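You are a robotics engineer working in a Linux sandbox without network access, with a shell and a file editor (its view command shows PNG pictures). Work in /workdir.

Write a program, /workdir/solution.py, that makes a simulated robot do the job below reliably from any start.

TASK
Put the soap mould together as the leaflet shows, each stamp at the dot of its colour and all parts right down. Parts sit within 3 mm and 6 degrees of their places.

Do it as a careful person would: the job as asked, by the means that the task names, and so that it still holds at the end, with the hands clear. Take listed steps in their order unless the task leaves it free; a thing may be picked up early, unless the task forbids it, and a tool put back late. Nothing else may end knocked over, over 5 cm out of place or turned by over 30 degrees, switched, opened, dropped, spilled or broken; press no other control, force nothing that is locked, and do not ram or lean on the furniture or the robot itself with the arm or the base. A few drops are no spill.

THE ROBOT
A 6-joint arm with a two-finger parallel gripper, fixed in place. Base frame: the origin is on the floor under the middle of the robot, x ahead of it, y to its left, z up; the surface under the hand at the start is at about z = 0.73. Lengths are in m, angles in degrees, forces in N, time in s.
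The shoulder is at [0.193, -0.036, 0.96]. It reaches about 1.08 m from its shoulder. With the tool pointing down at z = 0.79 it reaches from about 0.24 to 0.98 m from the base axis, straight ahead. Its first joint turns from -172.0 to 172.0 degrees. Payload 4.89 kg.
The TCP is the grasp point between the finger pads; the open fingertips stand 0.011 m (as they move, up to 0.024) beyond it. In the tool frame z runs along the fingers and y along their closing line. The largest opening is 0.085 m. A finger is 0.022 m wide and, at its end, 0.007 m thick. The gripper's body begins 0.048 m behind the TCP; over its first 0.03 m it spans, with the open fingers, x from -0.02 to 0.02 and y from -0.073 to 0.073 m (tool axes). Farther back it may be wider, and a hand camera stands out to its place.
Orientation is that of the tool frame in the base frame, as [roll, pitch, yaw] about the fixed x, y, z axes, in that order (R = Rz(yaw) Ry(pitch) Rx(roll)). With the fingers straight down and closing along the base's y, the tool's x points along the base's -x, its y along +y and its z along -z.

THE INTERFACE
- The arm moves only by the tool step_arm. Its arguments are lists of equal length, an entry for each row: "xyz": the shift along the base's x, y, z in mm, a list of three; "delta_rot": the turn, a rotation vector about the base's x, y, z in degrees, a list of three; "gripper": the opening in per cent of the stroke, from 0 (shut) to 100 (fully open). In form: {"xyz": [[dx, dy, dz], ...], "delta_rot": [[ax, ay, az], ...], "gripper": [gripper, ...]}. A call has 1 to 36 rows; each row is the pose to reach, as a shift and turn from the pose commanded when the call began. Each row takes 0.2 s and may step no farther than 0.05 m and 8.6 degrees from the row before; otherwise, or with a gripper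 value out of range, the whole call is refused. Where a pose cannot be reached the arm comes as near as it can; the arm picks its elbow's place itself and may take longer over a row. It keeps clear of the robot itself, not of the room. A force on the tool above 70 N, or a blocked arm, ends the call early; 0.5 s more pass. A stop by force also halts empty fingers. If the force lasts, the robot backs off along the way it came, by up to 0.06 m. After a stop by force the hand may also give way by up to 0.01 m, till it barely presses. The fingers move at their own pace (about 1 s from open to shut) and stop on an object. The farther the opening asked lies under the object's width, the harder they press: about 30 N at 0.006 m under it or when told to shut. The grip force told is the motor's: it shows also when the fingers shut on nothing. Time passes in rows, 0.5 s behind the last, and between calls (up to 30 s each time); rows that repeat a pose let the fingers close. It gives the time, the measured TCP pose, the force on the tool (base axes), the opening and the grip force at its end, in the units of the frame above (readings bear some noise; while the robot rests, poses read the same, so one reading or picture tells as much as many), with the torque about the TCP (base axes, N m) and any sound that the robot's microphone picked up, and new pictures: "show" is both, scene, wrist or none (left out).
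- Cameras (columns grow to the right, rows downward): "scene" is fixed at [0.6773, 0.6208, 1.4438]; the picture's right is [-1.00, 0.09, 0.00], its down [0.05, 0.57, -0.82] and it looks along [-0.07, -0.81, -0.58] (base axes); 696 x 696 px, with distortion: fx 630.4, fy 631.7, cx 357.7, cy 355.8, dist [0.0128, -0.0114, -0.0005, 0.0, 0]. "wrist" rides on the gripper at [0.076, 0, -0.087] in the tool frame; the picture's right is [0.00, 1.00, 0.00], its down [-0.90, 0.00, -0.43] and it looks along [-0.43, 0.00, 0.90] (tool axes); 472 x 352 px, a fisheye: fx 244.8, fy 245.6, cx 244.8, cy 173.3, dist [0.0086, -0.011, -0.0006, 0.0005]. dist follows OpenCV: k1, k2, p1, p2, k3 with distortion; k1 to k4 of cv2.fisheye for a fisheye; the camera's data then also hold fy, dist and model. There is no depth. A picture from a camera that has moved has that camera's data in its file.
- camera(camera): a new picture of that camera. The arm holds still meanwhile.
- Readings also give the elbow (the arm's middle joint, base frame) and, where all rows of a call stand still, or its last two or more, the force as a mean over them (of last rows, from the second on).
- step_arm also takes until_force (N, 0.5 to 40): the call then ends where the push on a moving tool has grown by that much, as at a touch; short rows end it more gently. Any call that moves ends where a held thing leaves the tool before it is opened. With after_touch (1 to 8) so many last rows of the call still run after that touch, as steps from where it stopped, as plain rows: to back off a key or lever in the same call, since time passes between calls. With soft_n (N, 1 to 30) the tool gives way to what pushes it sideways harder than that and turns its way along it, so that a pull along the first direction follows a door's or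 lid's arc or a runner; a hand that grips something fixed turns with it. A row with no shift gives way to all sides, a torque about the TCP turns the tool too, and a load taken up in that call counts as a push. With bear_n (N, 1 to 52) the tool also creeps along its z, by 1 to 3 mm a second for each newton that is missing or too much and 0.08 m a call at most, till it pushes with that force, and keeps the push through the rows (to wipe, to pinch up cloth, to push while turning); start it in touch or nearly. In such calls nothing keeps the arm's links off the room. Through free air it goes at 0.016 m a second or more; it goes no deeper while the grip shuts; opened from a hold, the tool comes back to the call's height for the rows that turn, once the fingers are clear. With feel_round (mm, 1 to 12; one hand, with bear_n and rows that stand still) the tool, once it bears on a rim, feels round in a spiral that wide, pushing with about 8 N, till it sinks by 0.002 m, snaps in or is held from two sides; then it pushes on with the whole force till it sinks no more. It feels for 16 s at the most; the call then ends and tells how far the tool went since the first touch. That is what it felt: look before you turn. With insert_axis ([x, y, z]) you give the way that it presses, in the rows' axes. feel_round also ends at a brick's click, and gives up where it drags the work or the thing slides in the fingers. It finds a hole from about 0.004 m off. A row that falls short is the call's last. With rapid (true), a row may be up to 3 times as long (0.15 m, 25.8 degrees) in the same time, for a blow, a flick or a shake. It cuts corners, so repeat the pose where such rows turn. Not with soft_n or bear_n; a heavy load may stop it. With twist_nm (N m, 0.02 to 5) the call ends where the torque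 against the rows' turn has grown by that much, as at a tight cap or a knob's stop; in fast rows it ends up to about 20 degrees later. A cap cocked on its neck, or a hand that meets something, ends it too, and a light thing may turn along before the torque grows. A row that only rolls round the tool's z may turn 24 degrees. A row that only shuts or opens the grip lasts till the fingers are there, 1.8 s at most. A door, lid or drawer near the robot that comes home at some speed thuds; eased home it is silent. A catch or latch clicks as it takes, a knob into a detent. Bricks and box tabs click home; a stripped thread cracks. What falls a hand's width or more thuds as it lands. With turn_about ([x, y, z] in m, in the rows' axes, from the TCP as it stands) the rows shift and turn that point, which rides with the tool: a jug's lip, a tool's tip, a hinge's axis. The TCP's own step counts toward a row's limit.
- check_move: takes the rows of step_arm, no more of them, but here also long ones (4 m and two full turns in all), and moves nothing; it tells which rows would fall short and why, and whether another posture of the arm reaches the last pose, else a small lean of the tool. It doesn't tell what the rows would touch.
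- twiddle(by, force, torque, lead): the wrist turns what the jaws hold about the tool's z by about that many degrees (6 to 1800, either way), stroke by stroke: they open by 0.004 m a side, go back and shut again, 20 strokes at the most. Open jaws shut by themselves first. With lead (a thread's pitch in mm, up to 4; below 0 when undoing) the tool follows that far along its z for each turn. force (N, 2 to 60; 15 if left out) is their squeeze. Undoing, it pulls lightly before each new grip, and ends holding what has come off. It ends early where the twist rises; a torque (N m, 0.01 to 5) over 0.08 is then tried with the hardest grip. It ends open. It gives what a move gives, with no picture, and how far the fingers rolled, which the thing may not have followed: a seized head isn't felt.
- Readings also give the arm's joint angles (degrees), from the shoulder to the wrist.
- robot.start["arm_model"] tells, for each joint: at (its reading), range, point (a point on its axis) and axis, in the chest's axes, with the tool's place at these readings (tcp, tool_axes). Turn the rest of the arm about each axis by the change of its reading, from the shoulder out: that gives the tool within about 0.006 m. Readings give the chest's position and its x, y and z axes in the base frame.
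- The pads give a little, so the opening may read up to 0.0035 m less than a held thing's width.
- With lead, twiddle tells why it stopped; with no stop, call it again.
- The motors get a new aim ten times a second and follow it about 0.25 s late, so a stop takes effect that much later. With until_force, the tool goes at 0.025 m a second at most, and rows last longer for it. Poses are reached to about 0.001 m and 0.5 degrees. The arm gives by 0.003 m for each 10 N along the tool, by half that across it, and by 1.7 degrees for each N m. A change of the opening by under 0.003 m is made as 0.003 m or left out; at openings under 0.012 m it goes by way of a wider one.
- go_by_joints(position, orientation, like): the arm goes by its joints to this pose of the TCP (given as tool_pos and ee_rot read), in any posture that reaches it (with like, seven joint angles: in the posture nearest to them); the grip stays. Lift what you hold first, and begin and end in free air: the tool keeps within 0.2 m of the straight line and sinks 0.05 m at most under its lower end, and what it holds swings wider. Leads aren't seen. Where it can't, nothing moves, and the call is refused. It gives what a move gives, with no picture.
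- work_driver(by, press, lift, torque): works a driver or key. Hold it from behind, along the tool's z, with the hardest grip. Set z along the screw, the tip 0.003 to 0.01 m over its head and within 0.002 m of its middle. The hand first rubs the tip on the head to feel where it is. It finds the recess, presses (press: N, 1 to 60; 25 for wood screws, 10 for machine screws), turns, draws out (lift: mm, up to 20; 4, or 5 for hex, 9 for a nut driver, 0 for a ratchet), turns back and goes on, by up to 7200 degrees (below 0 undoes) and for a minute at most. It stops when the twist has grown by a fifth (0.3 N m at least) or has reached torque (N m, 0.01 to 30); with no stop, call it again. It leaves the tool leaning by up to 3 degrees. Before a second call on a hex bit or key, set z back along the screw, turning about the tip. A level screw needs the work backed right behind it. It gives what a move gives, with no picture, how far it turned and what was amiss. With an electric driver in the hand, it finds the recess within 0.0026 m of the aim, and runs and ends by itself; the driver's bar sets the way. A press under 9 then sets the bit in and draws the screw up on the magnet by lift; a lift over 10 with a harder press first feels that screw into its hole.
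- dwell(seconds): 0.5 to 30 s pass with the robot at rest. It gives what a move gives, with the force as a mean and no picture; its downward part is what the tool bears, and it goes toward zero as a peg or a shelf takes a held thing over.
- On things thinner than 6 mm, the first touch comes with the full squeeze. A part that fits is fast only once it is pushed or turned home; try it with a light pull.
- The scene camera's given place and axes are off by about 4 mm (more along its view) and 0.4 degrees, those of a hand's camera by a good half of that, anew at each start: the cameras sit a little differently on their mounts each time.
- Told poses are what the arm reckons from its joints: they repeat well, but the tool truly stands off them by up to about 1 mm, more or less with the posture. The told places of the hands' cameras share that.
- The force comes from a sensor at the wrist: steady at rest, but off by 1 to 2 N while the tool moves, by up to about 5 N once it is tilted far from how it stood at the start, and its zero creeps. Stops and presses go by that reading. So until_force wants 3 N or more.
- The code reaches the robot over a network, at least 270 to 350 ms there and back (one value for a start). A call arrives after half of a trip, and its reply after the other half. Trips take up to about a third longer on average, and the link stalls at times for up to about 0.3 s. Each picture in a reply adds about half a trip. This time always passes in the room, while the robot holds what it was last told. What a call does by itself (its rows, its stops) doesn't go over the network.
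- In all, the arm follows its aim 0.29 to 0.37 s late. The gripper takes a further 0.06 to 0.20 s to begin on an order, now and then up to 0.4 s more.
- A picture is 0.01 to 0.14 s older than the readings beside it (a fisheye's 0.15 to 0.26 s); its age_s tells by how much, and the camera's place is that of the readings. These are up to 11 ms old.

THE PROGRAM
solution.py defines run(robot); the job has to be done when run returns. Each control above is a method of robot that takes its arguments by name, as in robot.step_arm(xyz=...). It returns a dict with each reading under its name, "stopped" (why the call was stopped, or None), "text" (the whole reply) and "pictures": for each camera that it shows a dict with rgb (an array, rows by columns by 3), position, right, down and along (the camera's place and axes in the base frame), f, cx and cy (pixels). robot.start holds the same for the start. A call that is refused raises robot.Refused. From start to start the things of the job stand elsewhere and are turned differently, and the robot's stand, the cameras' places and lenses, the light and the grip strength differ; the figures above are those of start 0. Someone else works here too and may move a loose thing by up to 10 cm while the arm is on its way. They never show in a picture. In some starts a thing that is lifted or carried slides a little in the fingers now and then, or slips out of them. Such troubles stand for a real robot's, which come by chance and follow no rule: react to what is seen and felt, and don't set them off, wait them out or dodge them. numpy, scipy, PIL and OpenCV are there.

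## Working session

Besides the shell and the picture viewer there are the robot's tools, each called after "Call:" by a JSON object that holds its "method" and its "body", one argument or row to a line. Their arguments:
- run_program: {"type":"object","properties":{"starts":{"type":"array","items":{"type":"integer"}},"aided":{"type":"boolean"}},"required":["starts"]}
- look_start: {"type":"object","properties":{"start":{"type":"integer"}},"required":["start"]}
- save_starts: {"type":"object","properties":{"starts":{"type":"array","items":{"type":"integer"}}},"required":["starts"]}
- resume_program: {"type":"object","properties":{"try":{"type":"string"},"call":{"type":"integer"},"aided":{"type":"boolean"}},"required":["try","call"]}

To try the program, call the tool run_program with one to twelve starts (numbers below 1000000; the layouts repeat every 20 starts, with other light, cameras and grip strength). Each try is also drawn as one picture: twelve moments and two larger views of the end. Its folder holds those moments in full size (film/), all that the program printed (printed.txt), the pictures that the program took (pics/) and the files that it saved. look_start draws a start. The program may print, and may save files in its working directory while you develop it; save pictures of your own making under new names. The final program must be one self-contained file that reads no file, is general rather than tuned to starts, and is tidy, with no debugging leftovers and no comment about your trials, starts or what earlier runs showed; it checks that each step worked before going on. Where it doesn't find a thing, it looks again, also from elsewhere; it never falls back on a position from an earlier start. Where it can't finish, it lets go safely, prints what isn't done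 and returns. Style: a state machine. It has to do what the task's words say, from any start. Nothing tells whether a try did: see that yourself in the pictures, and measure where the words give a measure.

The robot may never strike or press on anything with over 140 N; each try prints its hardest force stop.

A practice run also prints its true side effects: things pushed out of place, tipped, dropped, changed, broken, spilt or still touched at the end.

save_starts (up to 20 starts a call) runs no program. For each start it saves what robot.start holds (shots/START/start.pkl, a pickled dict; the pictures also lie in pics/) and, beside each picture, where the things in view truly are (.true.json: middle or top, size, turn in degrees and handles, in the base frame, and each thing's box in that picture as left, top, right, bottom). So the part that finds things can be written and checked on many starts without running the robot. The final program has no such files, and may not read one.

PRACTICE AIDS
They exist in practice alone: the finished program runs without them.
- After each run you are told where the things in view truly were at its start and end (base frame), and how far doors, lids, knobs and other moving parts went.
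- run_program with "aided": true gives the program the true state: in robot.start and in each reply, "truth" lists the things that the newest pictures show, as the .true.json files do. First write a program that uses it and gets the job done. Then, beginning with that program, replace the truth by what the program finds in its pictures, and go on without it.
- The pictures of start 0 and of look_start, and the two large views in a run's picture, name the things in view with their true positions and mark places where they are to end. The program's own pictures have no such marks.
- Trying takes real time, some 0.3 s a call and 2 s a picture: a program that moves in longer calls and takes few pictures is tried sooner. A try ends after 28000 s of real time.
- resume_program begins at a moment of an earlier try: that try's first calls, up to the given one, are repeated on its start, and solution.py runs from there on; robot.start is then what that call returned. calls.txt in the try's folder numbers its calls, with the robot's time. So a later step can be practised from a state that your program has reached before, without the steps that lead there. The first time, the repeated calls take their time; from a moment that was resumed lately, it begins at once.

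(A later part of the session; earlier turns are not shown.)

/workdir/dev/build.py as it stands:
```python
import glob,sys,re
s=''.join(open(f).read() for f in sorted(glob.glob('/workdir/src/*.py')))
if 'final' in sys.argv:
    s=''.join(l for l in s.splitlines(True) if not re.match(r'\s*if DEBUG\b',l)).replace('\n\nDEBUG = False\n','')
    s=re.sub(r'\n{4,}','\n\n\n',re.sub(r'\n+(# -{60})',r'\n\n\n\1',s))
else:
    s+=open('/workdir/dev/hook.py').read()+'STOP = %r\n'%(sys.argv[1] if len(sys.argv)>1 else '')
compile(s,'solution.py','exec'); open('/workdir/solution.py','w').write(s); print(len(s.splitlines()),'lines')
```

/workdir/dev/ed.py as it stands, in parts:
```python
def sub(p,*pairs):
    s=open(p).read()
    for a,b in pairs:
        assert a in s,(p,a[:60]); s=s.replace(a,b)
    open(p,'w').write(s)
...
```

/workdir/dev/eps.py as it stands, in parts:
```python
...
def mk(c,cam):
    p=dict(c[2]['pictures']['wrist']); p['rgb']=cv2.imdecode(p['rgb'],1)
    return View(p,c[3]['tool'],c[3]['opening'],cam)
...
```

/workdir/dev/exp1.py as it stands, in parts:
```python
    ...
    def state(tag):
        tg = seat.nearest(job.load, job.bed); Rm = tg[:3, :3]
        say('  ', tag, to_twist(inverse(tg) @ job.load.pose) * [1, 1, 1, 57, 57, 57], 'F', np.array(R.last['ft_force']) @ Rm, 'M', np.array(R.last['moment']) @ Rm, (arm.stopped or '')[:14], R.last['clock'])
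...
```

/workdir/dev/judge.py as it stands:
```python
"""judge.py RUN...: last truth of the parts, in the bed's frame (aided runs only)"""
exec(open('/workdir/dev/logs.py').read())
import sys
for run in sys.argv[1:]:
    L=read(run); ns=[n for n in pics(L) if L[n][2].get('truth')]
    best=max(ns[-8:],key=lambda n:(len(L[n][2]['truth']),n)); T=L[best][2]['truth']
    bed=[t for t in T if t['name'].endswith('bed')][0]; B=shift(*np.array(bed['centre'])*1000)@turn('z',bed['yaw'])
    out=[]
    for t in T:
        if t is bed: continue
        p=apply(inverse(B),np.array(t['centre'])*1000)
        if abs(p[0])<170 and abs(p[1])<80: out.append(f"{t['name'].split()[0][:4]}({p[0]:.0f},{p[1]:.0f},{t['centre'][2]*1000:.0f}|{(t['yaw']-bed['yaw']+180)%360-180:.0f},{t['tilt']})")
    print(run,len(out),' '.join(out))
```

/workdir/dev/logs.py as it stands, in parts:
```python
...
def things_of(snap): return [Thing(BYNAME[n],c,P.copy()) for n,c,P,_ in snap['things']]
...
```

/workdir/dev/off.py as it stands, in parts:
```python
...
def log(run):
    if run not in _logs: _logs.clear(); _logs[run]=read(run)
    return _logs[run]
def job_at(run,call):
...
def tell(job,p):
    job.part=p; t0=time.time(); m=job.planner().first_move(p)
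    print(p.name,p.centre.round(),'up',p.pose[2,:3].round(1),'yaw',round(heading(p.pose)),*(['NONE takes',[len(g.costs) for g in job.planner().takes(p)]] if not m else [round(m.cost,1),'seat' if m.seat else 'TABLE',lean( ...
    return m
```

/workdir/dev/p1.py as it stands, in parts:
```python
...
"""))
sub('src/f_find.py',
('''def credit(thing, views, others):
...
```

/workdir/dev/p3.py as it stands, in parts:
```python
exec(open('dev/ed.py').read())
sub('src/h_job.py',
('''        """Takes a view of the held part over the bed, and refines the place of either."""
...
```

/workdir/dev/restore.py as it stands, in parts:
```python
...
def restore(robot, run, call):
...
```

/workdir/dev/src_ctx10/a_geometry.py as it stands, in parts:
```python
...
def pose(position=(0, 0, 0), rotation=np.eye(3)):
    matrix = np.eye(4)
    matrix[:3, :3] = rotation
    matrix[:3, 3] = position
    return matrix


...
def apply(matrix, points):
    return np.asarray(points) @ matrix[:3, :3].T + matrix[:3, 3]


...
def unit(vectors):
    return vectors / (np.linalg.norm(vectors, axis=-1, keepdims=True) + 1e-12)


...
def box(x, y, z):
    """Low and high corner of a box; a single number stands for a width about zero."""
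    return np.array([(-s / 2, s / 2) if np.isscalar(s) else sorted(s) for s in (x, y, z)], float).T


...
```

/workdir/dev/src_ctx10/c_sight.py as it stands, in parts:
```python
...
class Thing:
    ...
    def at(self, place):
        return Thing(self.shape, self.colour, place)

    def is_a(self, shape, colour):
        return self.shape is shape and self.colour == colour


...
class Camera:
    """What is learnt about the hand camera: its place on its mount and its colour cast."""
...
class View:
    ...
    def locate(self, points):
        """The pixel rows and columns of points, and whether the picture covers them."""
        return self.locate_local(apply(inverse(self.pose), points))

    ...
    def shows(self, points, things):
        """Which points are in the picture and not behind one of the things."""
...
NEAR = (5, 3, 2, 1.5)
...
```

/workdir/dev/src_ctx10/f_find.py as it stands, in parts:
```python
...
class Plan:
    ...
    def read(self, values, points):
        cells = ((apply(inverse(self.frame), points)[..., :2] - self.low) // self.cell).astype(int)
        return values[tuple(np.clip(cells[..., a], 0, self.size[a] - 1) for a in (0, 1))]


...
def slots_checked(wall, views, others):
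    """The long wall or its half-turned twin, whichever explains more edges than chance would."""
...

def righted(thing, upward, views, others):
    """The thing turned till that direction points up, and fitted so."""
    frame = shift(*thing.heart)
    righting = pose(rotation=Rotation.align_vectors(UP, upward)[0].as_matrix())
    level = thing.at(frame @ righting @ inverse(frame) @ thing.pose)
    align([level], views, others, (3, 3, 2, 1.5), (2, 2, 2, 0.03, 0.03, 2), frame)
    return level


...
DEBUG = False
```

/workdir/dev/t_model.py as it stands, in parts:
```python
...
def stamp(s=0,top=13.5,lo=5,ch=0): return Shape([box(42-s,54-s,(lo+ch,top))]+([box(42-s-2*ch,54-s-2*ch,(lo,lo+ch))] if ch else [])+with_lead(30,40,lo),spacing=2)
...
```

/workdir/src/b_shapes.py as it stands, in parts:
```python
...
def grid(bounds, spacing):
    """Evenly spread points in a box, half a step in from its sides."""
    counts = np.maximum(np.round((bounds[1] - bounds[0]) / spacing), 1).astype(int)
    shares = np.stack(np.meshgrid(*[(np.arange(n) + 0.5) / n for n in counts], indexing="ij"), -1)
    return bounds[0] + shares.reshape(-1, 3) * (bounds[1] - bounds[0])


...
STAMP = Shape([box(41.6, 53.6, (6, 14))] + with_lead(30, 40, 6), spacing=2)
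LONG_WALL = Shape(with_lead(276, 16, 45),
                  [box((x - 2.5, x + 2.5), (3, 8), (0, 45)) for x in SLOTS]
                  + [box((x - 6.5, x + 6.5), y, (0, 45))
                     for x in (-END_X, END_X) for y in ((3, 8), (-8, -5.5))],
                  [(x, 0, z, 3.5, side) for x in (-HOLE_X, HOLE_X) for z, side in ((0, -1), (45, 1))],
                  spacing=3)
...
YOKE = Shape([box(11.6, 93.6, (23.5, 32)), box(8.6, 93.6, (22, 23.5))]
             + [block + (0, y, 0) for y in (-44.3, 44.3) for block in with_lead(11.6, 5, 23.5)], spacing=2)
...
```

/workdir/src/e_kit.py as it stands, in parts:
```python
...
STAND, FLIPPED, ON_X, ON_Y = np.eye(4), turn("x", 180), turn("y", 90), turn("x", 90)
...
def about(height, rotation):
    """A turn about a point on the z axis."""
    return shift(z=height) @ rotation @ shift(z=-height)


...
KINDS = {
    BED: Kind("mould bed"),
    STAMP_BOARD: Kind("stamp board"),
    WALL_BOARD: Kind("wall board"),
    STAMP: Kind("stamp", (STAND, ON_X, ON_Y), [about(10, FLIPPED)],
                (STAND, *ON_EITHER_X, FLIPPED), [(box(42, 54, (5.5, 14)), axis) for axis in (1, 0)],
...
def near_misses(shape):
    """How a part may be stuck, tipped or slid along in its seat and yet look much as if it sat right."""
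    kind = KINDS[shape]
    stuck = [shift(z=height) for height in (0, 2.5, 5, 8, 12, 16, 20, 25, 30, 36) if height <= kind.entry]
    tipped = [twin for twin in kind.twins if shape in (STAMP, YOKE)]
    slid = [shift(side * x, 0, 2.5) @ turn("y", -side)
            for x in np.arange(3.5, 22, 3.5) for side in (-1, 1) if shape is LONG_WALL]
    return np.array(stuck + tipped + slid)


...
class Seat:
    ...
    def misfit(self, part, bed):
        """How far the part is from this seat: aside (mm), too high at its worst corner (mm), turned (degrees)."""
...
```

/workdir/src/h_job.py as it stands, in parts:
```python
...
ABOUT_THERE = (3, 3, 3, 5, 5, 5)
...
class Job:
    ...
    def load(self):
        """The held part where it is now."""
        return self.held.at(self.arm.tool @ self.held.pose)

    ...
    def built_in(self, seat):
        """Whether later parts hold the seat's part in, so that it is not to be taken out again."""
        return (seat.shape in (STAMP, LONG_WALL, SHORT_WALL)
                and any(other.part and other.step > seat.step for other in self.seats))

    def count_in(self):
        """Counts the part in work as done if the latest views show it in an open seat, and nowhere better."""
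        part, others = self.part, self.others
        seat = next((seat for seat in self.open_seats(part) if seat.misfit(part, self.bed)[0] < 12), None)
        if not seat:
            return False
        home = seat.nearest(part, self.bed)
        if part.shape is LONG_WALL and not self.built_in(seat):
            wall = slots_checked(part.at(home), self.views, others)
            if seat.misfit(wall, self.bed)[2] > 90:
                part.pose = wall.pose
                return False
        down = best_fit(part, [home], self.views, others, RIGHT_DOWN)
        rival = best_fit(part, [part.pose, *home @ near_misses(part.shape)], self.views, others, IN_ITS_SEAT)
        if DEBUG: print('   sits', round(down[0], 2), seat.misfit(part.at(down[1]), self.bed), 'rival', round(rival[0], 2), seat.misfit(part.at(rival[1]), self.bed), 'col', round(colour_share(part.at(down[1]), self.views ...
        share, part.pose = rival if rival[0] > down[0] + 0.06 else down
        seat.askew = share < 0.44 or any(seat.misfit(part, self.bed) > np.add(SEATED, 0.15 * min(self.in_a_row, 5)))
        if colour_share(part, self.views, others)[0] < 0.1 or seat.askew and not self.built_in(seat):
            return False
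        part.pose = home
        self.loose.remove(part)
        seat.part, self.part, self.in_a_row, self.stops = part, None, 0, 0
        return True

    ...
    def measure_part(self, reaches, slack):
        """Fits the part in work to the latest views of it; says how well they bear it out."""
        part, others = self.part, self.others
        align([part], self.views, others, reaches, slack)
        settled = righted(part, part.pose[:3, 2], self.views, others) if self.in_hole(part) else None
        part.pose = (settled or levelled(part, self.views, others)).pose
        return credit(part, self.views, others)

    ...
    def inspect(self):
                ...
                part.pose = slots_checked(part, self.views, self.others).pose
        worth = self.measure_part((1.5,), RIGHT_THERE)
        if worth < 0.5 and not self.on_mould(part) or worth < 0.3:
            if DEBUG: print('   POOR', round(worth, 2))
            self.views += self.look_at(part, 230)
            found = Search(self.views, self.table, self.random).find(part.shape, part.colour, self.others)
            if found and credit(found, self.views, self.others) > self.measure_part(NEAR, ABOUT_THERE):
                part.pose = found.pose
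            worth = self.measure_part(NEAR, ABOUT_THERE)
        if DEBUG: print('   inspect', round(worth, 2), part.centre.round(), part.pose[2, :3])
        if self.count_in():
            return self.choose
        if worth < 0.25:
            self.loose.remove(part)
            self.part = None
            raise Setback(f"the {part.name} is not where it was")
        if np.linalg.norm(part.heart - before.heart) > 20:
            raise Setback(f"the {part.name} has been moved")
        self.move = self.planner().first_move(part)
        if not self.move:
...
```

```bash
cd /workdir && cat > /tmp/e.py <<'E'
exec(open('/workdir/dev/ed.py').read())
sub('src/f_find.py',('''def righted(thing''','''def face_checked(stamp, views, others):
    """The stamp, turned over if the views show its plain foot where its pattern should be, or the reverse."""
    turned, sole = stamp.pose @ KINDS[STAMP].twins[0], grid(box(32, 42, (2, 2)), 1)
    inset = np.min((16, 21) - abs(sole[:, :2]), 1)
    doubt = 0
    for view in views:
        facing = unit(view.pose[:3, 3] - stamp.centre) @ stamp.pose[:3, 2]
        points = apply(turned if facing > 0 else stamp.pose, sole)
        zones = np.array([inset < 3, inset > 7]) & view.shows(points, others)
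        if abs(facing) > 0.6 and zones.sum(1).min() > 250:
            contrast = ndimage.gaussian_gradient_magnitude(np.log(view.rgb.mean(2) + 10), 0.8)
            rim, middle = zones @ contrast[view.locate(points)[:2]] / zones.sum(1) + 0.002
            doubt += facing * np.log(rim / middle / 2.4)
    if DEBUG: print('   face', round(doubt, 1))
    return stamp.at(turned) if doubt > 0 else stamp


def righted(thing'''))
sub('src/e_kit.py',("if shape in (STAMP, YOKE)]","if shape is YOKE]"))
sub('src/h_job.py',("""        if part.shape is LONG_WALL and not self.built_in(seat):
            wall = slots_checked(part.at(home), self.views, others)
            if seat.misfit(wall, self.bed)[2] > 90:
                part.pose = wall.pose
                return False
""","""        if part.shape in (STAMP, LONG_WALL) and not self.built_in(seat):
            seen = (face_checked if part.shape is STAMP else slots_checked)(part.at(home), self.views, others)
            if seat.misfit(seen, self.bed)[2] > 90:
                part.pose = seen.pose
                return False
"""),
("""            worth = self.measure_part(NEAR, ABOUT_THERE)
        if DEBUG""","""            worth = self.measure_part(NEAR, ABOUT_THERE)
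        if part.shape is STAMP:
            part.pose = face_checked(part, self.views, self.others).pose
        if DEBUG"""))
E
python3 /tmp/e.py; cat > dev/t_face2.py <<'E'
exec(open('/workdir/dev/eps.py').read())
res=[]; _p=print; DEBUG=True; got=[]
def print(*a): got.append(a[1])
for i in range(5):
    for e in pickle.load(open(f'dev/faces{i}.pkl','rb')):
        cam=Camera.__new__(Camera); cam.mount=e['pics'][0][3]['mount']; V=[mk(c,cam) for c in e['pics']]; T=things_of(e['after']); s=[t for t in T if t.is_a(STAMP,e['colour'])][0]
        O=[t for t in T if t is not s]; q=face_checked(s,V,O); d=got[-1]; per=[]
        for v in V: face_checked(s,[v],O); per.append(float(got[-1]))
        res.append((float(d),e['tag'],e['tilt'],int(np.degrees(np.arccos(q.pose[2,2].clip(-1,1)))),per))
print=_p
up=sorted(r for r in res if r[2]<40); print(len(up),np.percentile([r[0] for r in up],[5,50,90,97]),max(max(r[4]) for r in up))
for r in up[-6:]: print(r)
print()
for r in sorted(r for r in res if r[2]>=40): print(r)
E
python3 dev/t_face2.py; cat dev/exp.sh dev/restore.py dev/exp3.py
cat > /tmp/t.py <<'E'
exec(open('/workdir/dev/off.py').read())
job=job_at('024_start105',195); p=job.part; p.pose=p.pose@about(10,FLIPPED)
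for i in range(4):
    m=tell(job,p)
    if not m or m.seat: break
    p.pose=m.target
E
python3 /tmp/t.py
```

```text
342 [-5.08 -2.45 -1.8  -1.6 ] 0.3
(-1.1, '107 ins 142 pink', 29, 30, [-0.3, -0.8])
(-1.1, '90 ins 130 pink', 29, 29, [-0.4, -0.7])
(-1.0, '74 ins 173 pink', 29, 28, [-1.0, 0.0])
(-1.0, '80 ins 97 green', 27, 26, [-1.0, 0.0])
(-0.7, '52 ins 172 green', 33, 33, [-0.7, 0.0])
(-0.6, '92 ins 170 green', 33, 33, [0.0, -0.6])

(-1.7, '107 ins 106 yellow', 42, 41, [-1.3, -0.4])
(-1.2, '64 ins 255 yellow', 145, 145, [-1.2, 0.0])
(0.0, '105 ins 224 purple', 180, 0, [0.0, 0.0])
(0.0, '105 ins 258 purple', 180, 0, [0.0, 0.0])
(0.0, '105 ins 293 purple', 180, 0, [0.0, 0.0])
(1.3, '105 ver 251 purple', 180, 179, [0.0, 1.3, 0.0])
(2.2, '105 ins 191 purple', 180, 179, [1.1, 1.1])
(3.2, '105 ver 286 purple', 180, 179, [0.0, 1.4, 1.8])
(3.3, '105 ver 217 purple', 180, 179, [0.9, 1.1, 1.2])
(4.3, '105 ver 323 purple', 180, 179, [1.5, 1.5, 1.3])
#!/bin/bash
cat /workdir/src/*.py /workdir/dev/restore.py /workdir/dev/$1 > /workdir/solution.py; python3 -m py_compile /workdir/solution.py


import pickle, time, traceback
DEBUG = True
np.set_printoptions(suppress=True, precision=2, linewidth=170)
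BYNAME = {k.name: s for s, k in KINDS.items()}
def read_log(run):
    import glob; L = []
    for fn in sorted(glob.glob(f'/workdir/runs/{run}/log*.pkl'), key=lambda s: (len(s), s)):
        f = open(fn, 'rb')
        while True:
            try: L.append(pickle.load(f))
            except Exception: break
    return L
def restore(robot, run, call):
    L = read_log(run); snap = L[call + 1][3]
    class R:
        start = L[0]; Refused = robot.Refused
        def step_arm(s, **k): s.last = robot.step_arm(**k); return s.last
        def camera(s, **k): s.pic = robot.camera(**k); return s.pic
    job = Job(R()); job.arm._read([c for c in L[1:call + 1] if c[0] == 'step_arm'][-1][2])
    job.arm.jaws = [c for c in L[1:call + 1] if c[0] == 'step_arm'][-1][1]['gripper'][-1] * .85
    job.camera.mount = snap['mount']; job.camera.balance(snap['grey'])
    job.table = Table.__new__(Table); job.table.__dict__ = pickle.load(open(f'/workdir/runs/{run}/table.pkl', 'rb')); job.frame = job.table.frame
    T = [Thing(BYNAME[n], c, P) for n, c, P, _ in snap['things']]; job.bed = T[0]
    k = min(i for i, t in enumerate(T) if t.colour == 'board')
    job.boards = [t for t in T if t.colour == 'board']; job.loose = [t for t in T[k:] if t.colour != 'board']
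    last = [t for t in L[-2][3]['things'] if t[0] == 'stamp']
    B = L[-2][3]['things'][0][2]
    job.seats = leaflet([t[1] for t in sorted(last, key=lambda t: (inverse(B) @ t[2])[0, 3])])
    for t in T[1:k]: min((s for s in job.seats if t.is_a(s.shape, s.colour)), key=lambda s: s.misfit(t, job.bed)[0]).part = t
    job.part = next((t for t, r in zip(T, snap['things']) if r[3]), None)
    if snap['held'] is not None: job.held = job.part.at(snap['held'])
    return job
import numpy as np
G, H = 0, 80.5
def run(robot):
    def step(rows, **k):
        o = robot.step_arm(xyz=rows, delta_rot=[[0, 0, 0]] * len(rows), gripper=[G / .85] * len(rows), **k)
        print(round(o['clock'], 2), round(o['opening'] * 1000, 1), o['gripper_force'], (o['stopped'] or '')[:45], [l for l in o['text'].splitlines() if 'heard' in l], [(t['centre'], t['tilt']) for t in o.get('truth', []) if 'pink' in t['name']])
    step([[0, 0, 0]] * 2)
    step([[0, 0, 4.5 * i] for i in (1, 2, 3, 4)], until_force=20)
    step([[0, 0, H / 4 * i] for i in (1, 2, 3, 4)], show='wrist')
    step([[0, 0, 0]] * 2, show='wrist')
purple stamp [ 807. -358.  760.] up [-0.  0. -1.] yaw -156 23.7 TABLE 30 60 grasp at [  6.   0. -10.] w 54.0 slant 0 to [ 562. -360.  751.] [1. 0. 0.] 17.3s
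purple stamp [ 567. -355.  751.] up [1. 0. 0.] yaw -135 11.8 TABLE 60 30 grasp at [23.  0. 25.] w 54.0 slant 0 to [ 249. -699.  730.] [0. 0. 1.] 5.1s
purple stamp [ 249. -699.  737.] up [0. 0. 1.] yaw 15 2.0 seat 0 0 grasp at [-0.  0. 28.] w 54.0 slant 0 to [ 756. -383.  747.] [0. 0. 1.] 0.3s
```

```bash
cd /workdir && cat > dev/exp4.py <<'E'
def run(robot):
    job = restore(robot, '024_start105', 191); state = job.inspect
    for i in range(45):
        print(' >', state.__name__)
        try: state = state()
        except Setback as e:
            print('SETBACK', e); job.in_a_row += 1; job.misses += 1; state = e.then or job.recover
        if state.__name__ in ('pick', 'choose'): print('  TRUE', [(t['centre'], t['tilt']) for t in job.robot.pic.get('truth', []) if 'purple' in t['name']])
        if not any(t.colour == 'purple' for t in job.loose) and any(t.colour == 'purple' for t in job.mould): break
E
bash dev/exp.sh exp4.py
```

```text
(no output)
```

Call:
{"method": "resume_program", "body": {
  "try": "024_start105",
  "call": 191,
  "aided": true
}}

```text
start 105: the program ran to its end; ended at 598 s after 81 calls; force stops 0; side effects: none; picture: runs/025_start105/film.png
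truly, at the start (base frame, m): soap mould bed middle [0.703, -0.433, 0.741], turned -137.0 degrees; purple soap stamp middle [0.409, -0.628, 0.749], turned -45.0 degrees; green soap stamp middle [0.403, -0.446, 0.74], turned -131.0 degrees; yellow soap stamp middle [0.52, -0.454, 0.737], turned 54.0 degrees; pink soap stamp middle [0.352, -0.548, 0.749], turned -119.0 degrees; long mould wall middle [1.013, -0.217, 0.764], turned -51.0 degrees; short mould wall middle [0.938, -0.368, 0.757], turned -138.0 degrees; brass yoke middle [0.7, -0.281, 0.746], turned -26.0 degrees; long mould wall middle [0.917, -0.167, 0.764], turned -49.0 degrees; short mould wall middle [0.881, -0.497, 0.75], turned -172.0 degrees; brass yoke middle [0.849, -0.18, 0.758], turned -147.0 degrees; white divider middle [0.545, -0.608, 0.77], turned -135.0 degrees; white divider middle [0.499, -0.654, 0.77], turned -135.0 degrees; white divider middle [0.453, -0.7, 0.77], turned -135.0 degrees; red locking pin middle [0.613, -0.653, 0.777], turned -135.0 degrees; red locking pin middle [0.574, -0.691, 0.777], turned -135.0 degrees
truly, at the end (base frame, m): soap mould bed middle [0.703, -0.433, 0.741], turned -137.0 degrees; purple soap stamp middle [0.756, -0.384, 0.754], turned 44.0 degrees; green soap stamp middle [0.72, -0.417, 0.754], turned -137.0 degrees; yellow soap stamp middle [0.52, -0.454, 0.737], turned 54.0 degrees; pink soap stamp middle [0.651, -0.483, 0.754], turned -136.0 degrees; long mould wall middle [1.013, -0.217, 0.764], turned -51.0 degrees; short mould wall middle [0.938, -0.368, 0.757], turned -138.0 degrees; brass yoke middle [0.7, -0.281, 0.746], turned -26.0 degrees; long mould wall middle [0.917, -0.167, 0.764], turned -49.0 degrees; short mould wall middle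 [0.881, -0.497, 0.75], turned -172.0 degrees; brass yoke middle [0.849, -0.18, 0.758], turned -147.0 degrees; white divider middle [0.545, -0.608, 0.77], turned -135.0 degrees; white divider middle [0.499, -0.654, 0.77], turned -135.0 degrees; white divider middle [0.453, -0.7, 0.77], turned -135.0 degrees; red locking pin middle [0.613, -0.653, 0.777], turned -135.0 degrees; red locking pin middle [0.574, -0.691, 0.777], turned -135.0 degrees
 > inspect
   bed 0.72 [ 0.1 -0.3 -0.2]
   face 2.2
   inspect 0.91 [ 807. -358.  760.] [-0.  0. -1.]
   plan 24.0 TABLE lean [30. 60.] 
  TRUE [([0.807, -0.359, 0.759], 180)]
 > pick
   near [0.44 0.98]
   near [0.53 0.75]
   grip 54.0 54.0 [-0.5 -0.1  0.4 -0.1  0.5  0.1]
 > lift
 > carry
 > set_down
   down 0.5
 > inspect
   face 0
   inspect 0.81 [ 567. -355.  752.] [ 1. -0. -0.]
   plan 11.7 TABLE lean [60. 30.] 
  TRUE [([0.567, -0.355, 0.751], 90)]
 > pick
   near [0.51 0.92]
   near [0.68 0.93]
   grip 54.0 54.0 [-0.8  0.5 -0.1  0.2  0.2  0. ]
 > lift
 > carry
 > set_down
   HELD 2.3 [-2.4  0.   2.9  0.   6.9 -0. ]
   down 1.4
 > inspect
   face -2.1
   inspect 0.82 [ 251. -699.  737.] [0. 0. 1.]
   plan 2.0 seat lean [0. 0.] 
  TRUE [([0.25, -0.699, 0.737], 0)]
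 > pick
   near [0.63 1.  ]
   near [0.59 1.  ]
   grip 54.0 54.0 [ 0.5 -0.1 -0.  -0.1 -0.2 -0. ]
 > lift
 > carry
 > line_up
   bed 0.84 [0.  0.8 0.2]
   bed 0.84 [-0.   0.2  0.1]
 > insert
   bed 0.84 [-0.   0.5 -0. ]
   in -0.0 [ 0.4  0.5 -0.3]
 > verify
   bed 0.63 [ 0.3 -1.2 -0.1]
   face -3.3
   sits 0.68 [0.59 0.   0.21] rival 0.71 [0.91 0.66 0.27] col 0.99
  TRUE [([0.756, -0.384, 0.754], 0)]
```

```bash
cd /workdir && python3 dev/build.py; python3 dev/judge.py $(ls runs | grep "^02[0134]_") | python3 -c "
import sys,re
for l in sys.stdin:
    w=l.split(); bad=[x for x in w[2:] if int(x.rstrip(')').split(',')[-1])>2]; print(w[0][9:],w[1],*bad,end=' | ')"; echo
f(){ grep -v "near\|> lift\|> carry\|fresh" | sed 's/ pic [0-9]* t / t/; s/ cpu [0-9]*//' | tr '\n' '|' | sed 's/  */ /g' | cut -c1-$1; echo; echo; }
grep -B22 -A22 "insert: the pink" runs/024_start106/log.txt | f 1500; grep -A40 "lift: the divider" runs/024_start101/log.txt | f 1300;  grep -B8 -A5 "verify: the long" runs/024_start100/log.txt | f 800; grep -h "   slots" runs/02[0134]_*/log.txt | awk '{print $NF}' | sort -n | uniq -c | awk '{printf "%s(%s) ",$2,$1}'
```

```text
2341 lines
52 15 | 60 0 | 64 15 | 67 15 | 70 15 | 72 15 | 74 15 | 76 15 | 78 15 | 79 15 | 80 15 | 81 15 | 82 15 bras(89,1,798|-179,90) | 83 15 | 85 15 | 86 3 | 88 15 | 89 15 | 93 15 | 97 15 | 84 15 | 87 15 | 90 15 | 91 15 | 92 15 | 94 15 | 95 15 | 96 15 | 98 15 | 99 15 | 100 15 | 101 15 | 102 15 | 103 15 | 104 15 | 105 15 purp(-71,-0,759|1,180) | 106 15 | 107 15 | 108 15 | 109 15 | 
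 costs [5.8]| > inspect call 155 t341 pink stamp| inspect 0.61 [ 310. -483. 746.] [-0.26 0.34 0.9 ]| plan 3.2 seat lean [25. 0.] | > pick call 159 t352 pink stamp| grip 54.0 54.0 [-0.1 0. -0.4 0.4 -0.3 -0.3]| > line_up call 171 t382 pink stamp| HELD 0.1 [ 0.2 0. -0.5 -0. -3.9 0. ]| bed 0.82 [-0.2 -1. 0.1]| bed 0.83 [0.1 0.3 0. ]| > insert call 175 t387 pink stamp| bed 0.83 [-0.1 -0.3 0. ]| in 8.5 [-0.3 0.1 -0.2]| HELD 1.4 [-0.4 -0. 2.1 0. 9. -0. ]| bed 0.85 [ 0.2 0.1 -0.1]| in 9.6 [3.1 0.6 0.1]| bed 0.83 [-0.1 -0.7 -0.2]| in 2.9 [ 0.6 0.9 -0.6]|insert: the pink stamp slipped out of the fingers| > recover call 187 t426 pink stamp| > survey call 188 t427 pink stamp| bed 0.66 [-0.5 -0.1 -0.4]| found 2 17| > choose call 213 t474 | costs [-95.7]| > inspect call 213 t474 pink stamp| bed 0.8 [ 0.2 -0.3 -0.1]| sits 0.92 [0.38 0. 0.1 ] rival 0.94 [0.39 0.34 0.21] col 0.95| > choose call 217 t486 | costs [31.1 0.5]| > inspect call 217 t486 long wall| slots [0.89 0.78] [658. 661.] -0.11| inspect 0.83 [957. -70. 765.] [0. 0. 1.]| plan 0.5 seat lean [0. 0.] | > pick call 221 t503 long wall|


lift: the divider slipped out of the fingers| > recover call 488 t1056 divider| > survey call 489 t1057 divider| bed 0.72 [ 0.1 -0.2 0. ]| found 2 17| > choose call 514 t1101 | costs [0.3]| > inspect call 514 t1101 divider| POOR 0.19| inspect 0.47 [ 763. -714. 755.] [-0.64 -0.36 0.68]|inspect: the divider has been moved| > recover call 522 t1125 divider| > survey call 522 t1125 divider| bed 0.7 [0.1 0.1 0. ]| found 2 17| > choose call 546 t1166 | costs [0.6]| > inspect call 546 t1166 divider| inspect 0.71 [ 441. -636. 770.] [-0.03 0.01 1. ]| plan 0.2 seat lean [2. 0.] | > pick call 550 t1182 divider| grip 4.0 3.9 [-0.2 0.6 -0.2 0. -0.4 0.4]| > line_up call 561 t1207 divider| bed 0.75 [ 0.1 -0.1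 -0.1]| bed 0.7 [-0.3 0. 0.1]| > insert call 565 t1212 divider| in 0.2 [0.2 0.4 0.2]| > verify call 570 t1228 divider| bed 0.69 [0.1 0. 0. ]| sits 0.84 [0.16 0. 0.09] rival 0.86 [0.09 0.32 0.38] col 0.93| > choose call 577 t1238 | costs [2.1 1.8]| > inspect call 577 t1238 yoke| inspect 0.83 [ 693. -177. 746.] [0. 0. 1.]| plan 1.8 seat lean [0. 0.] | > pick call 581 t1248 yoke|


 bed 0.86 [ 0.1 0.3 -0. ]| > insert call 212 t438 long wall| bed 0.87 [-0. -0.5 0. ]| in 1.1 [0.6 0.2 0.1]| > verify call 217 t447 long wall| bed 0.79 [-0.1 0.1 0.1]| slots [0.9 0.73] [764. 857.] -0.11| sits 0.66 [0.52 0. 0.1 ] rival 0.9 [0.8 2.97 0.58] col 0.89|verify: the long wall may not sit right| > inspect call 224 t462 long wall| bed 0.79 [-0.1 -0. 0.1]| slots [0.9 0.67] [661. 558.] -0.29| sits 0.64 [0.63 0. 0.04] rival 0.9 [0.75 2.85 0.59] col 0.84| inspect 0.6 [ 508. -309. 771.] [ 0.01 -0.01 1. ]|


-0.29(2) -0.27(1) -0.22(1) -0.2(2) -0.19(2) -0.17(2) -0.16(2) -0.15(2) -0.14(1) -0.13(5) -0.12(14) -0.11(30) -0.1(39) -0.09(30) -0.08(13) -0.07(5) -0.06(6) -0.04(1) -0.02(1) -0.01(1) 0.01(1) 
```

```bash
cd /workdir; ls; ls dev; wc -l src/*
```

```text
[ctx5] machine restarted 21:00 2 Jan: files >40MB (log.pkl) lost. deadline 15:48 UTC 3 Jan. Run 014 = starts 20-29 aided
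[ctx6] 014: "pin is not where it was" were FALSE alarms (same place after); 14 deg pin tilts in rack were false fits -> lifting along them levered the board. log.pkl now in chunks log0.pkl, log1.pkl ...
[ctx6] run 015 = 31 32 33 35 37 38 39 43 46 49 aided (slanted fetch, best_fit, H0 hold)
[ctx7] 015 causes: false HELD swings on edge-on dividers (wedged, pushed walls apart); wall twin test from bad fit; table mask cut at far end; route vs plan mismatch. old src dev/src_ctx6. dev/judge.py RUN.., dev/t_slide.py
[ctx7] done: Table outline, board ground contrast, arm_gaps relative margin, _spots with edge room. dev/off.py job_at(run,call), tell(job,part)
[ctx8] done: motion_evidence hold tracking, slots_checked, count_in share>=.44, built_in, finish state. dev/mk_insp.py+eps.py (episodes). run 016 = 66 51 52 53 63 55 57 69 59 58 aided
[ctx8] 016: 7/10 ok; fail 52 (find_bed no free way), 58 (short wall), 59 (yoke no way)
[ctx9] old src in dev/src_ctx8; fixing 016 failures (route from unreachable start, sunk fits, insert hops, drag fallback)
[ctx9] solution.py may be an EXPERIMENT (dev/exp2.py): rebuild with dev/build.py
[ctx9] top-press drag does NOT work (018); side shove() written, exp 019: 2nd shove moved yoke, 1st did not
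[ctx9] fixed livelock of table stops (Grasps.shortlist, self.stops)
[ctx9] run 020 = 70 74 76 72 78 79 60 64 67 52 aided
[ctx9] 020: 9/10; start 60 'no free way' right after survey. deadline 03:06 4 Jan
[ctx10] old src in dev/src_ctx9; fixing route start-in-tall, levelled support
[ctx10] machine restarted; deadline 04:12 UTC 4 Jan
[ctx10] done: route leaving, first-survey limit, levelled multi-start, yoke+stamp models refit
[ctx10] run 021 = 80 81 82 85 88 83 86 93 97 89 aided
[ctx10] 021: 8/10; 82 yoke 12mm off but counted done; 86 pink stamp flung to floor at slip
[ctx10] solution.py may be an EXPERIMENT (dev/exp3.py): rebuild with dev/build.py
[ctx10] 86: stamp fell near table's front edge and toppled off (no fling) -> keep loads inland
[ctx11] old src in dev/src_ctx10
[ctx11] done: divider tab 26, near_misses (slid long wall)
[ctx11] run 023 = 84 87 90 91 92 94 95 96 98 99 aided
[ctx11] 023: 10/10 by truth lists (check 95 purple)
[ctx11] stamp patterns are all half-turn symmetric (checked); slips independent of grip depth/force (t_dep.py)
[ctx11] final build tidy OK (build.py final); dev/t_acc.py NNN checks acceptances vs truth; run 024 = 100-109 aided (dev)
[ctx11] 024: 9/10; 105 purple stamp 5 mm high (z .759) but counted done
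[ctx11] 105 cause: stamp landed upside down, fitted upright -> need pattern-vs-rim test (dev/mk_faces.py, t_face.py)
[ctx11] done: face_checked. solution.py may be an EXPERIMENT (dev/exp4.py): rebuild with dev/build.py
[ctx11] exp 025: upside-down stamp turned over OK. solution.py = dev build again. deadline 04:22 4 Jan
__pycache__
dev
fake
pics
runs
shots
solution.py
src
start0
a.png
b.png
base.py
build.py
colours.pkl
colours.py
data.py
ed.py
eps.py
exp.sh
exp1.py
exp2.py
exp3.py
exp4.py
faces0.pkl
faces1.pkl
faces2.pkl
faces3.pkl
faces4.pkl
fake.py
geo.py
grips.pkl
hold_res0.pkl
hold_res1.pkl
hook.py
insp_020_start52.pkl
insp_020_start60.pkl
insp_020_start64.pkl
insp_020_start67.pkl
insp_020_start70.pkl
insp_020_start72.pkl
insp_020_start74.pkl
insp_020_start76.pkl
insp_020_start78.pkl
insp_020_start79.pkl
insp_021_start80.pkl
insp_021_start81.pkl
insp_021_start82.pkl
insp_021_start83.pkl
insp_021_start85.pkl
insp_021_start86.pkl
insp_021_start88.pkl
insp_021_start89.pkl
insp_021_start93.pkl
insp_021_start97.pkl
judge.py
layouts.pkl
lev0.pkl
lev1.pkl
lib.py
logs.py
m0.png
m1.png
m2.png
m3.png
m4.png
meas.py
mk_faces.py
mk_holds.py
mk_insp.py
mklay.py
mont.py
mounts.pkl
off.py
p1.py
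p2.py
p3.py
p4.py
p5.py
p6.py
restore.py
shape0.py
src_ctx10
src_ctx4
src_ctx5
src_ctx6
src_ctx8
src_ctx9
st.sh
t1.py
t2.py
t_105.py
t_58.py
t_59.py
t_60.py
t_63.py
t_72.py
t_76.py
t_82.py
t_93.py
t_acc.py
t_dep.py
t_edge.py
t_fa.py
t_fa2.py
t_face.py
t_face2.py
t_find.py
t_first.py
t_grips.py
t_hold.py
t_hold2.py
t_hops.py
t_inl.py
t_ins.py
t_land.py
t_lay.py
t_lev.py
t_lev2.py
t_model.py
t_near.py
t_plan.py
t_slide.py
t_slips.py
t_tab.py
t_table.py
t_twin.py
t_twin2.py
t_up.py
t_up2.py
t_up3.py
t_up4.py
t_up5.py
t_yg.py
t_yoke.py
truths.txt
wallfits.pkl
    97 src/a_geometry.py
   172 src/b_shapes.py
   342 src/c_sight.py
   191 src/d_arm.py
   116 src/e_kit.py
   345 src/f_find.py
   426 src/g_plan.py
   606 src/h_job.py
  2295 total
```

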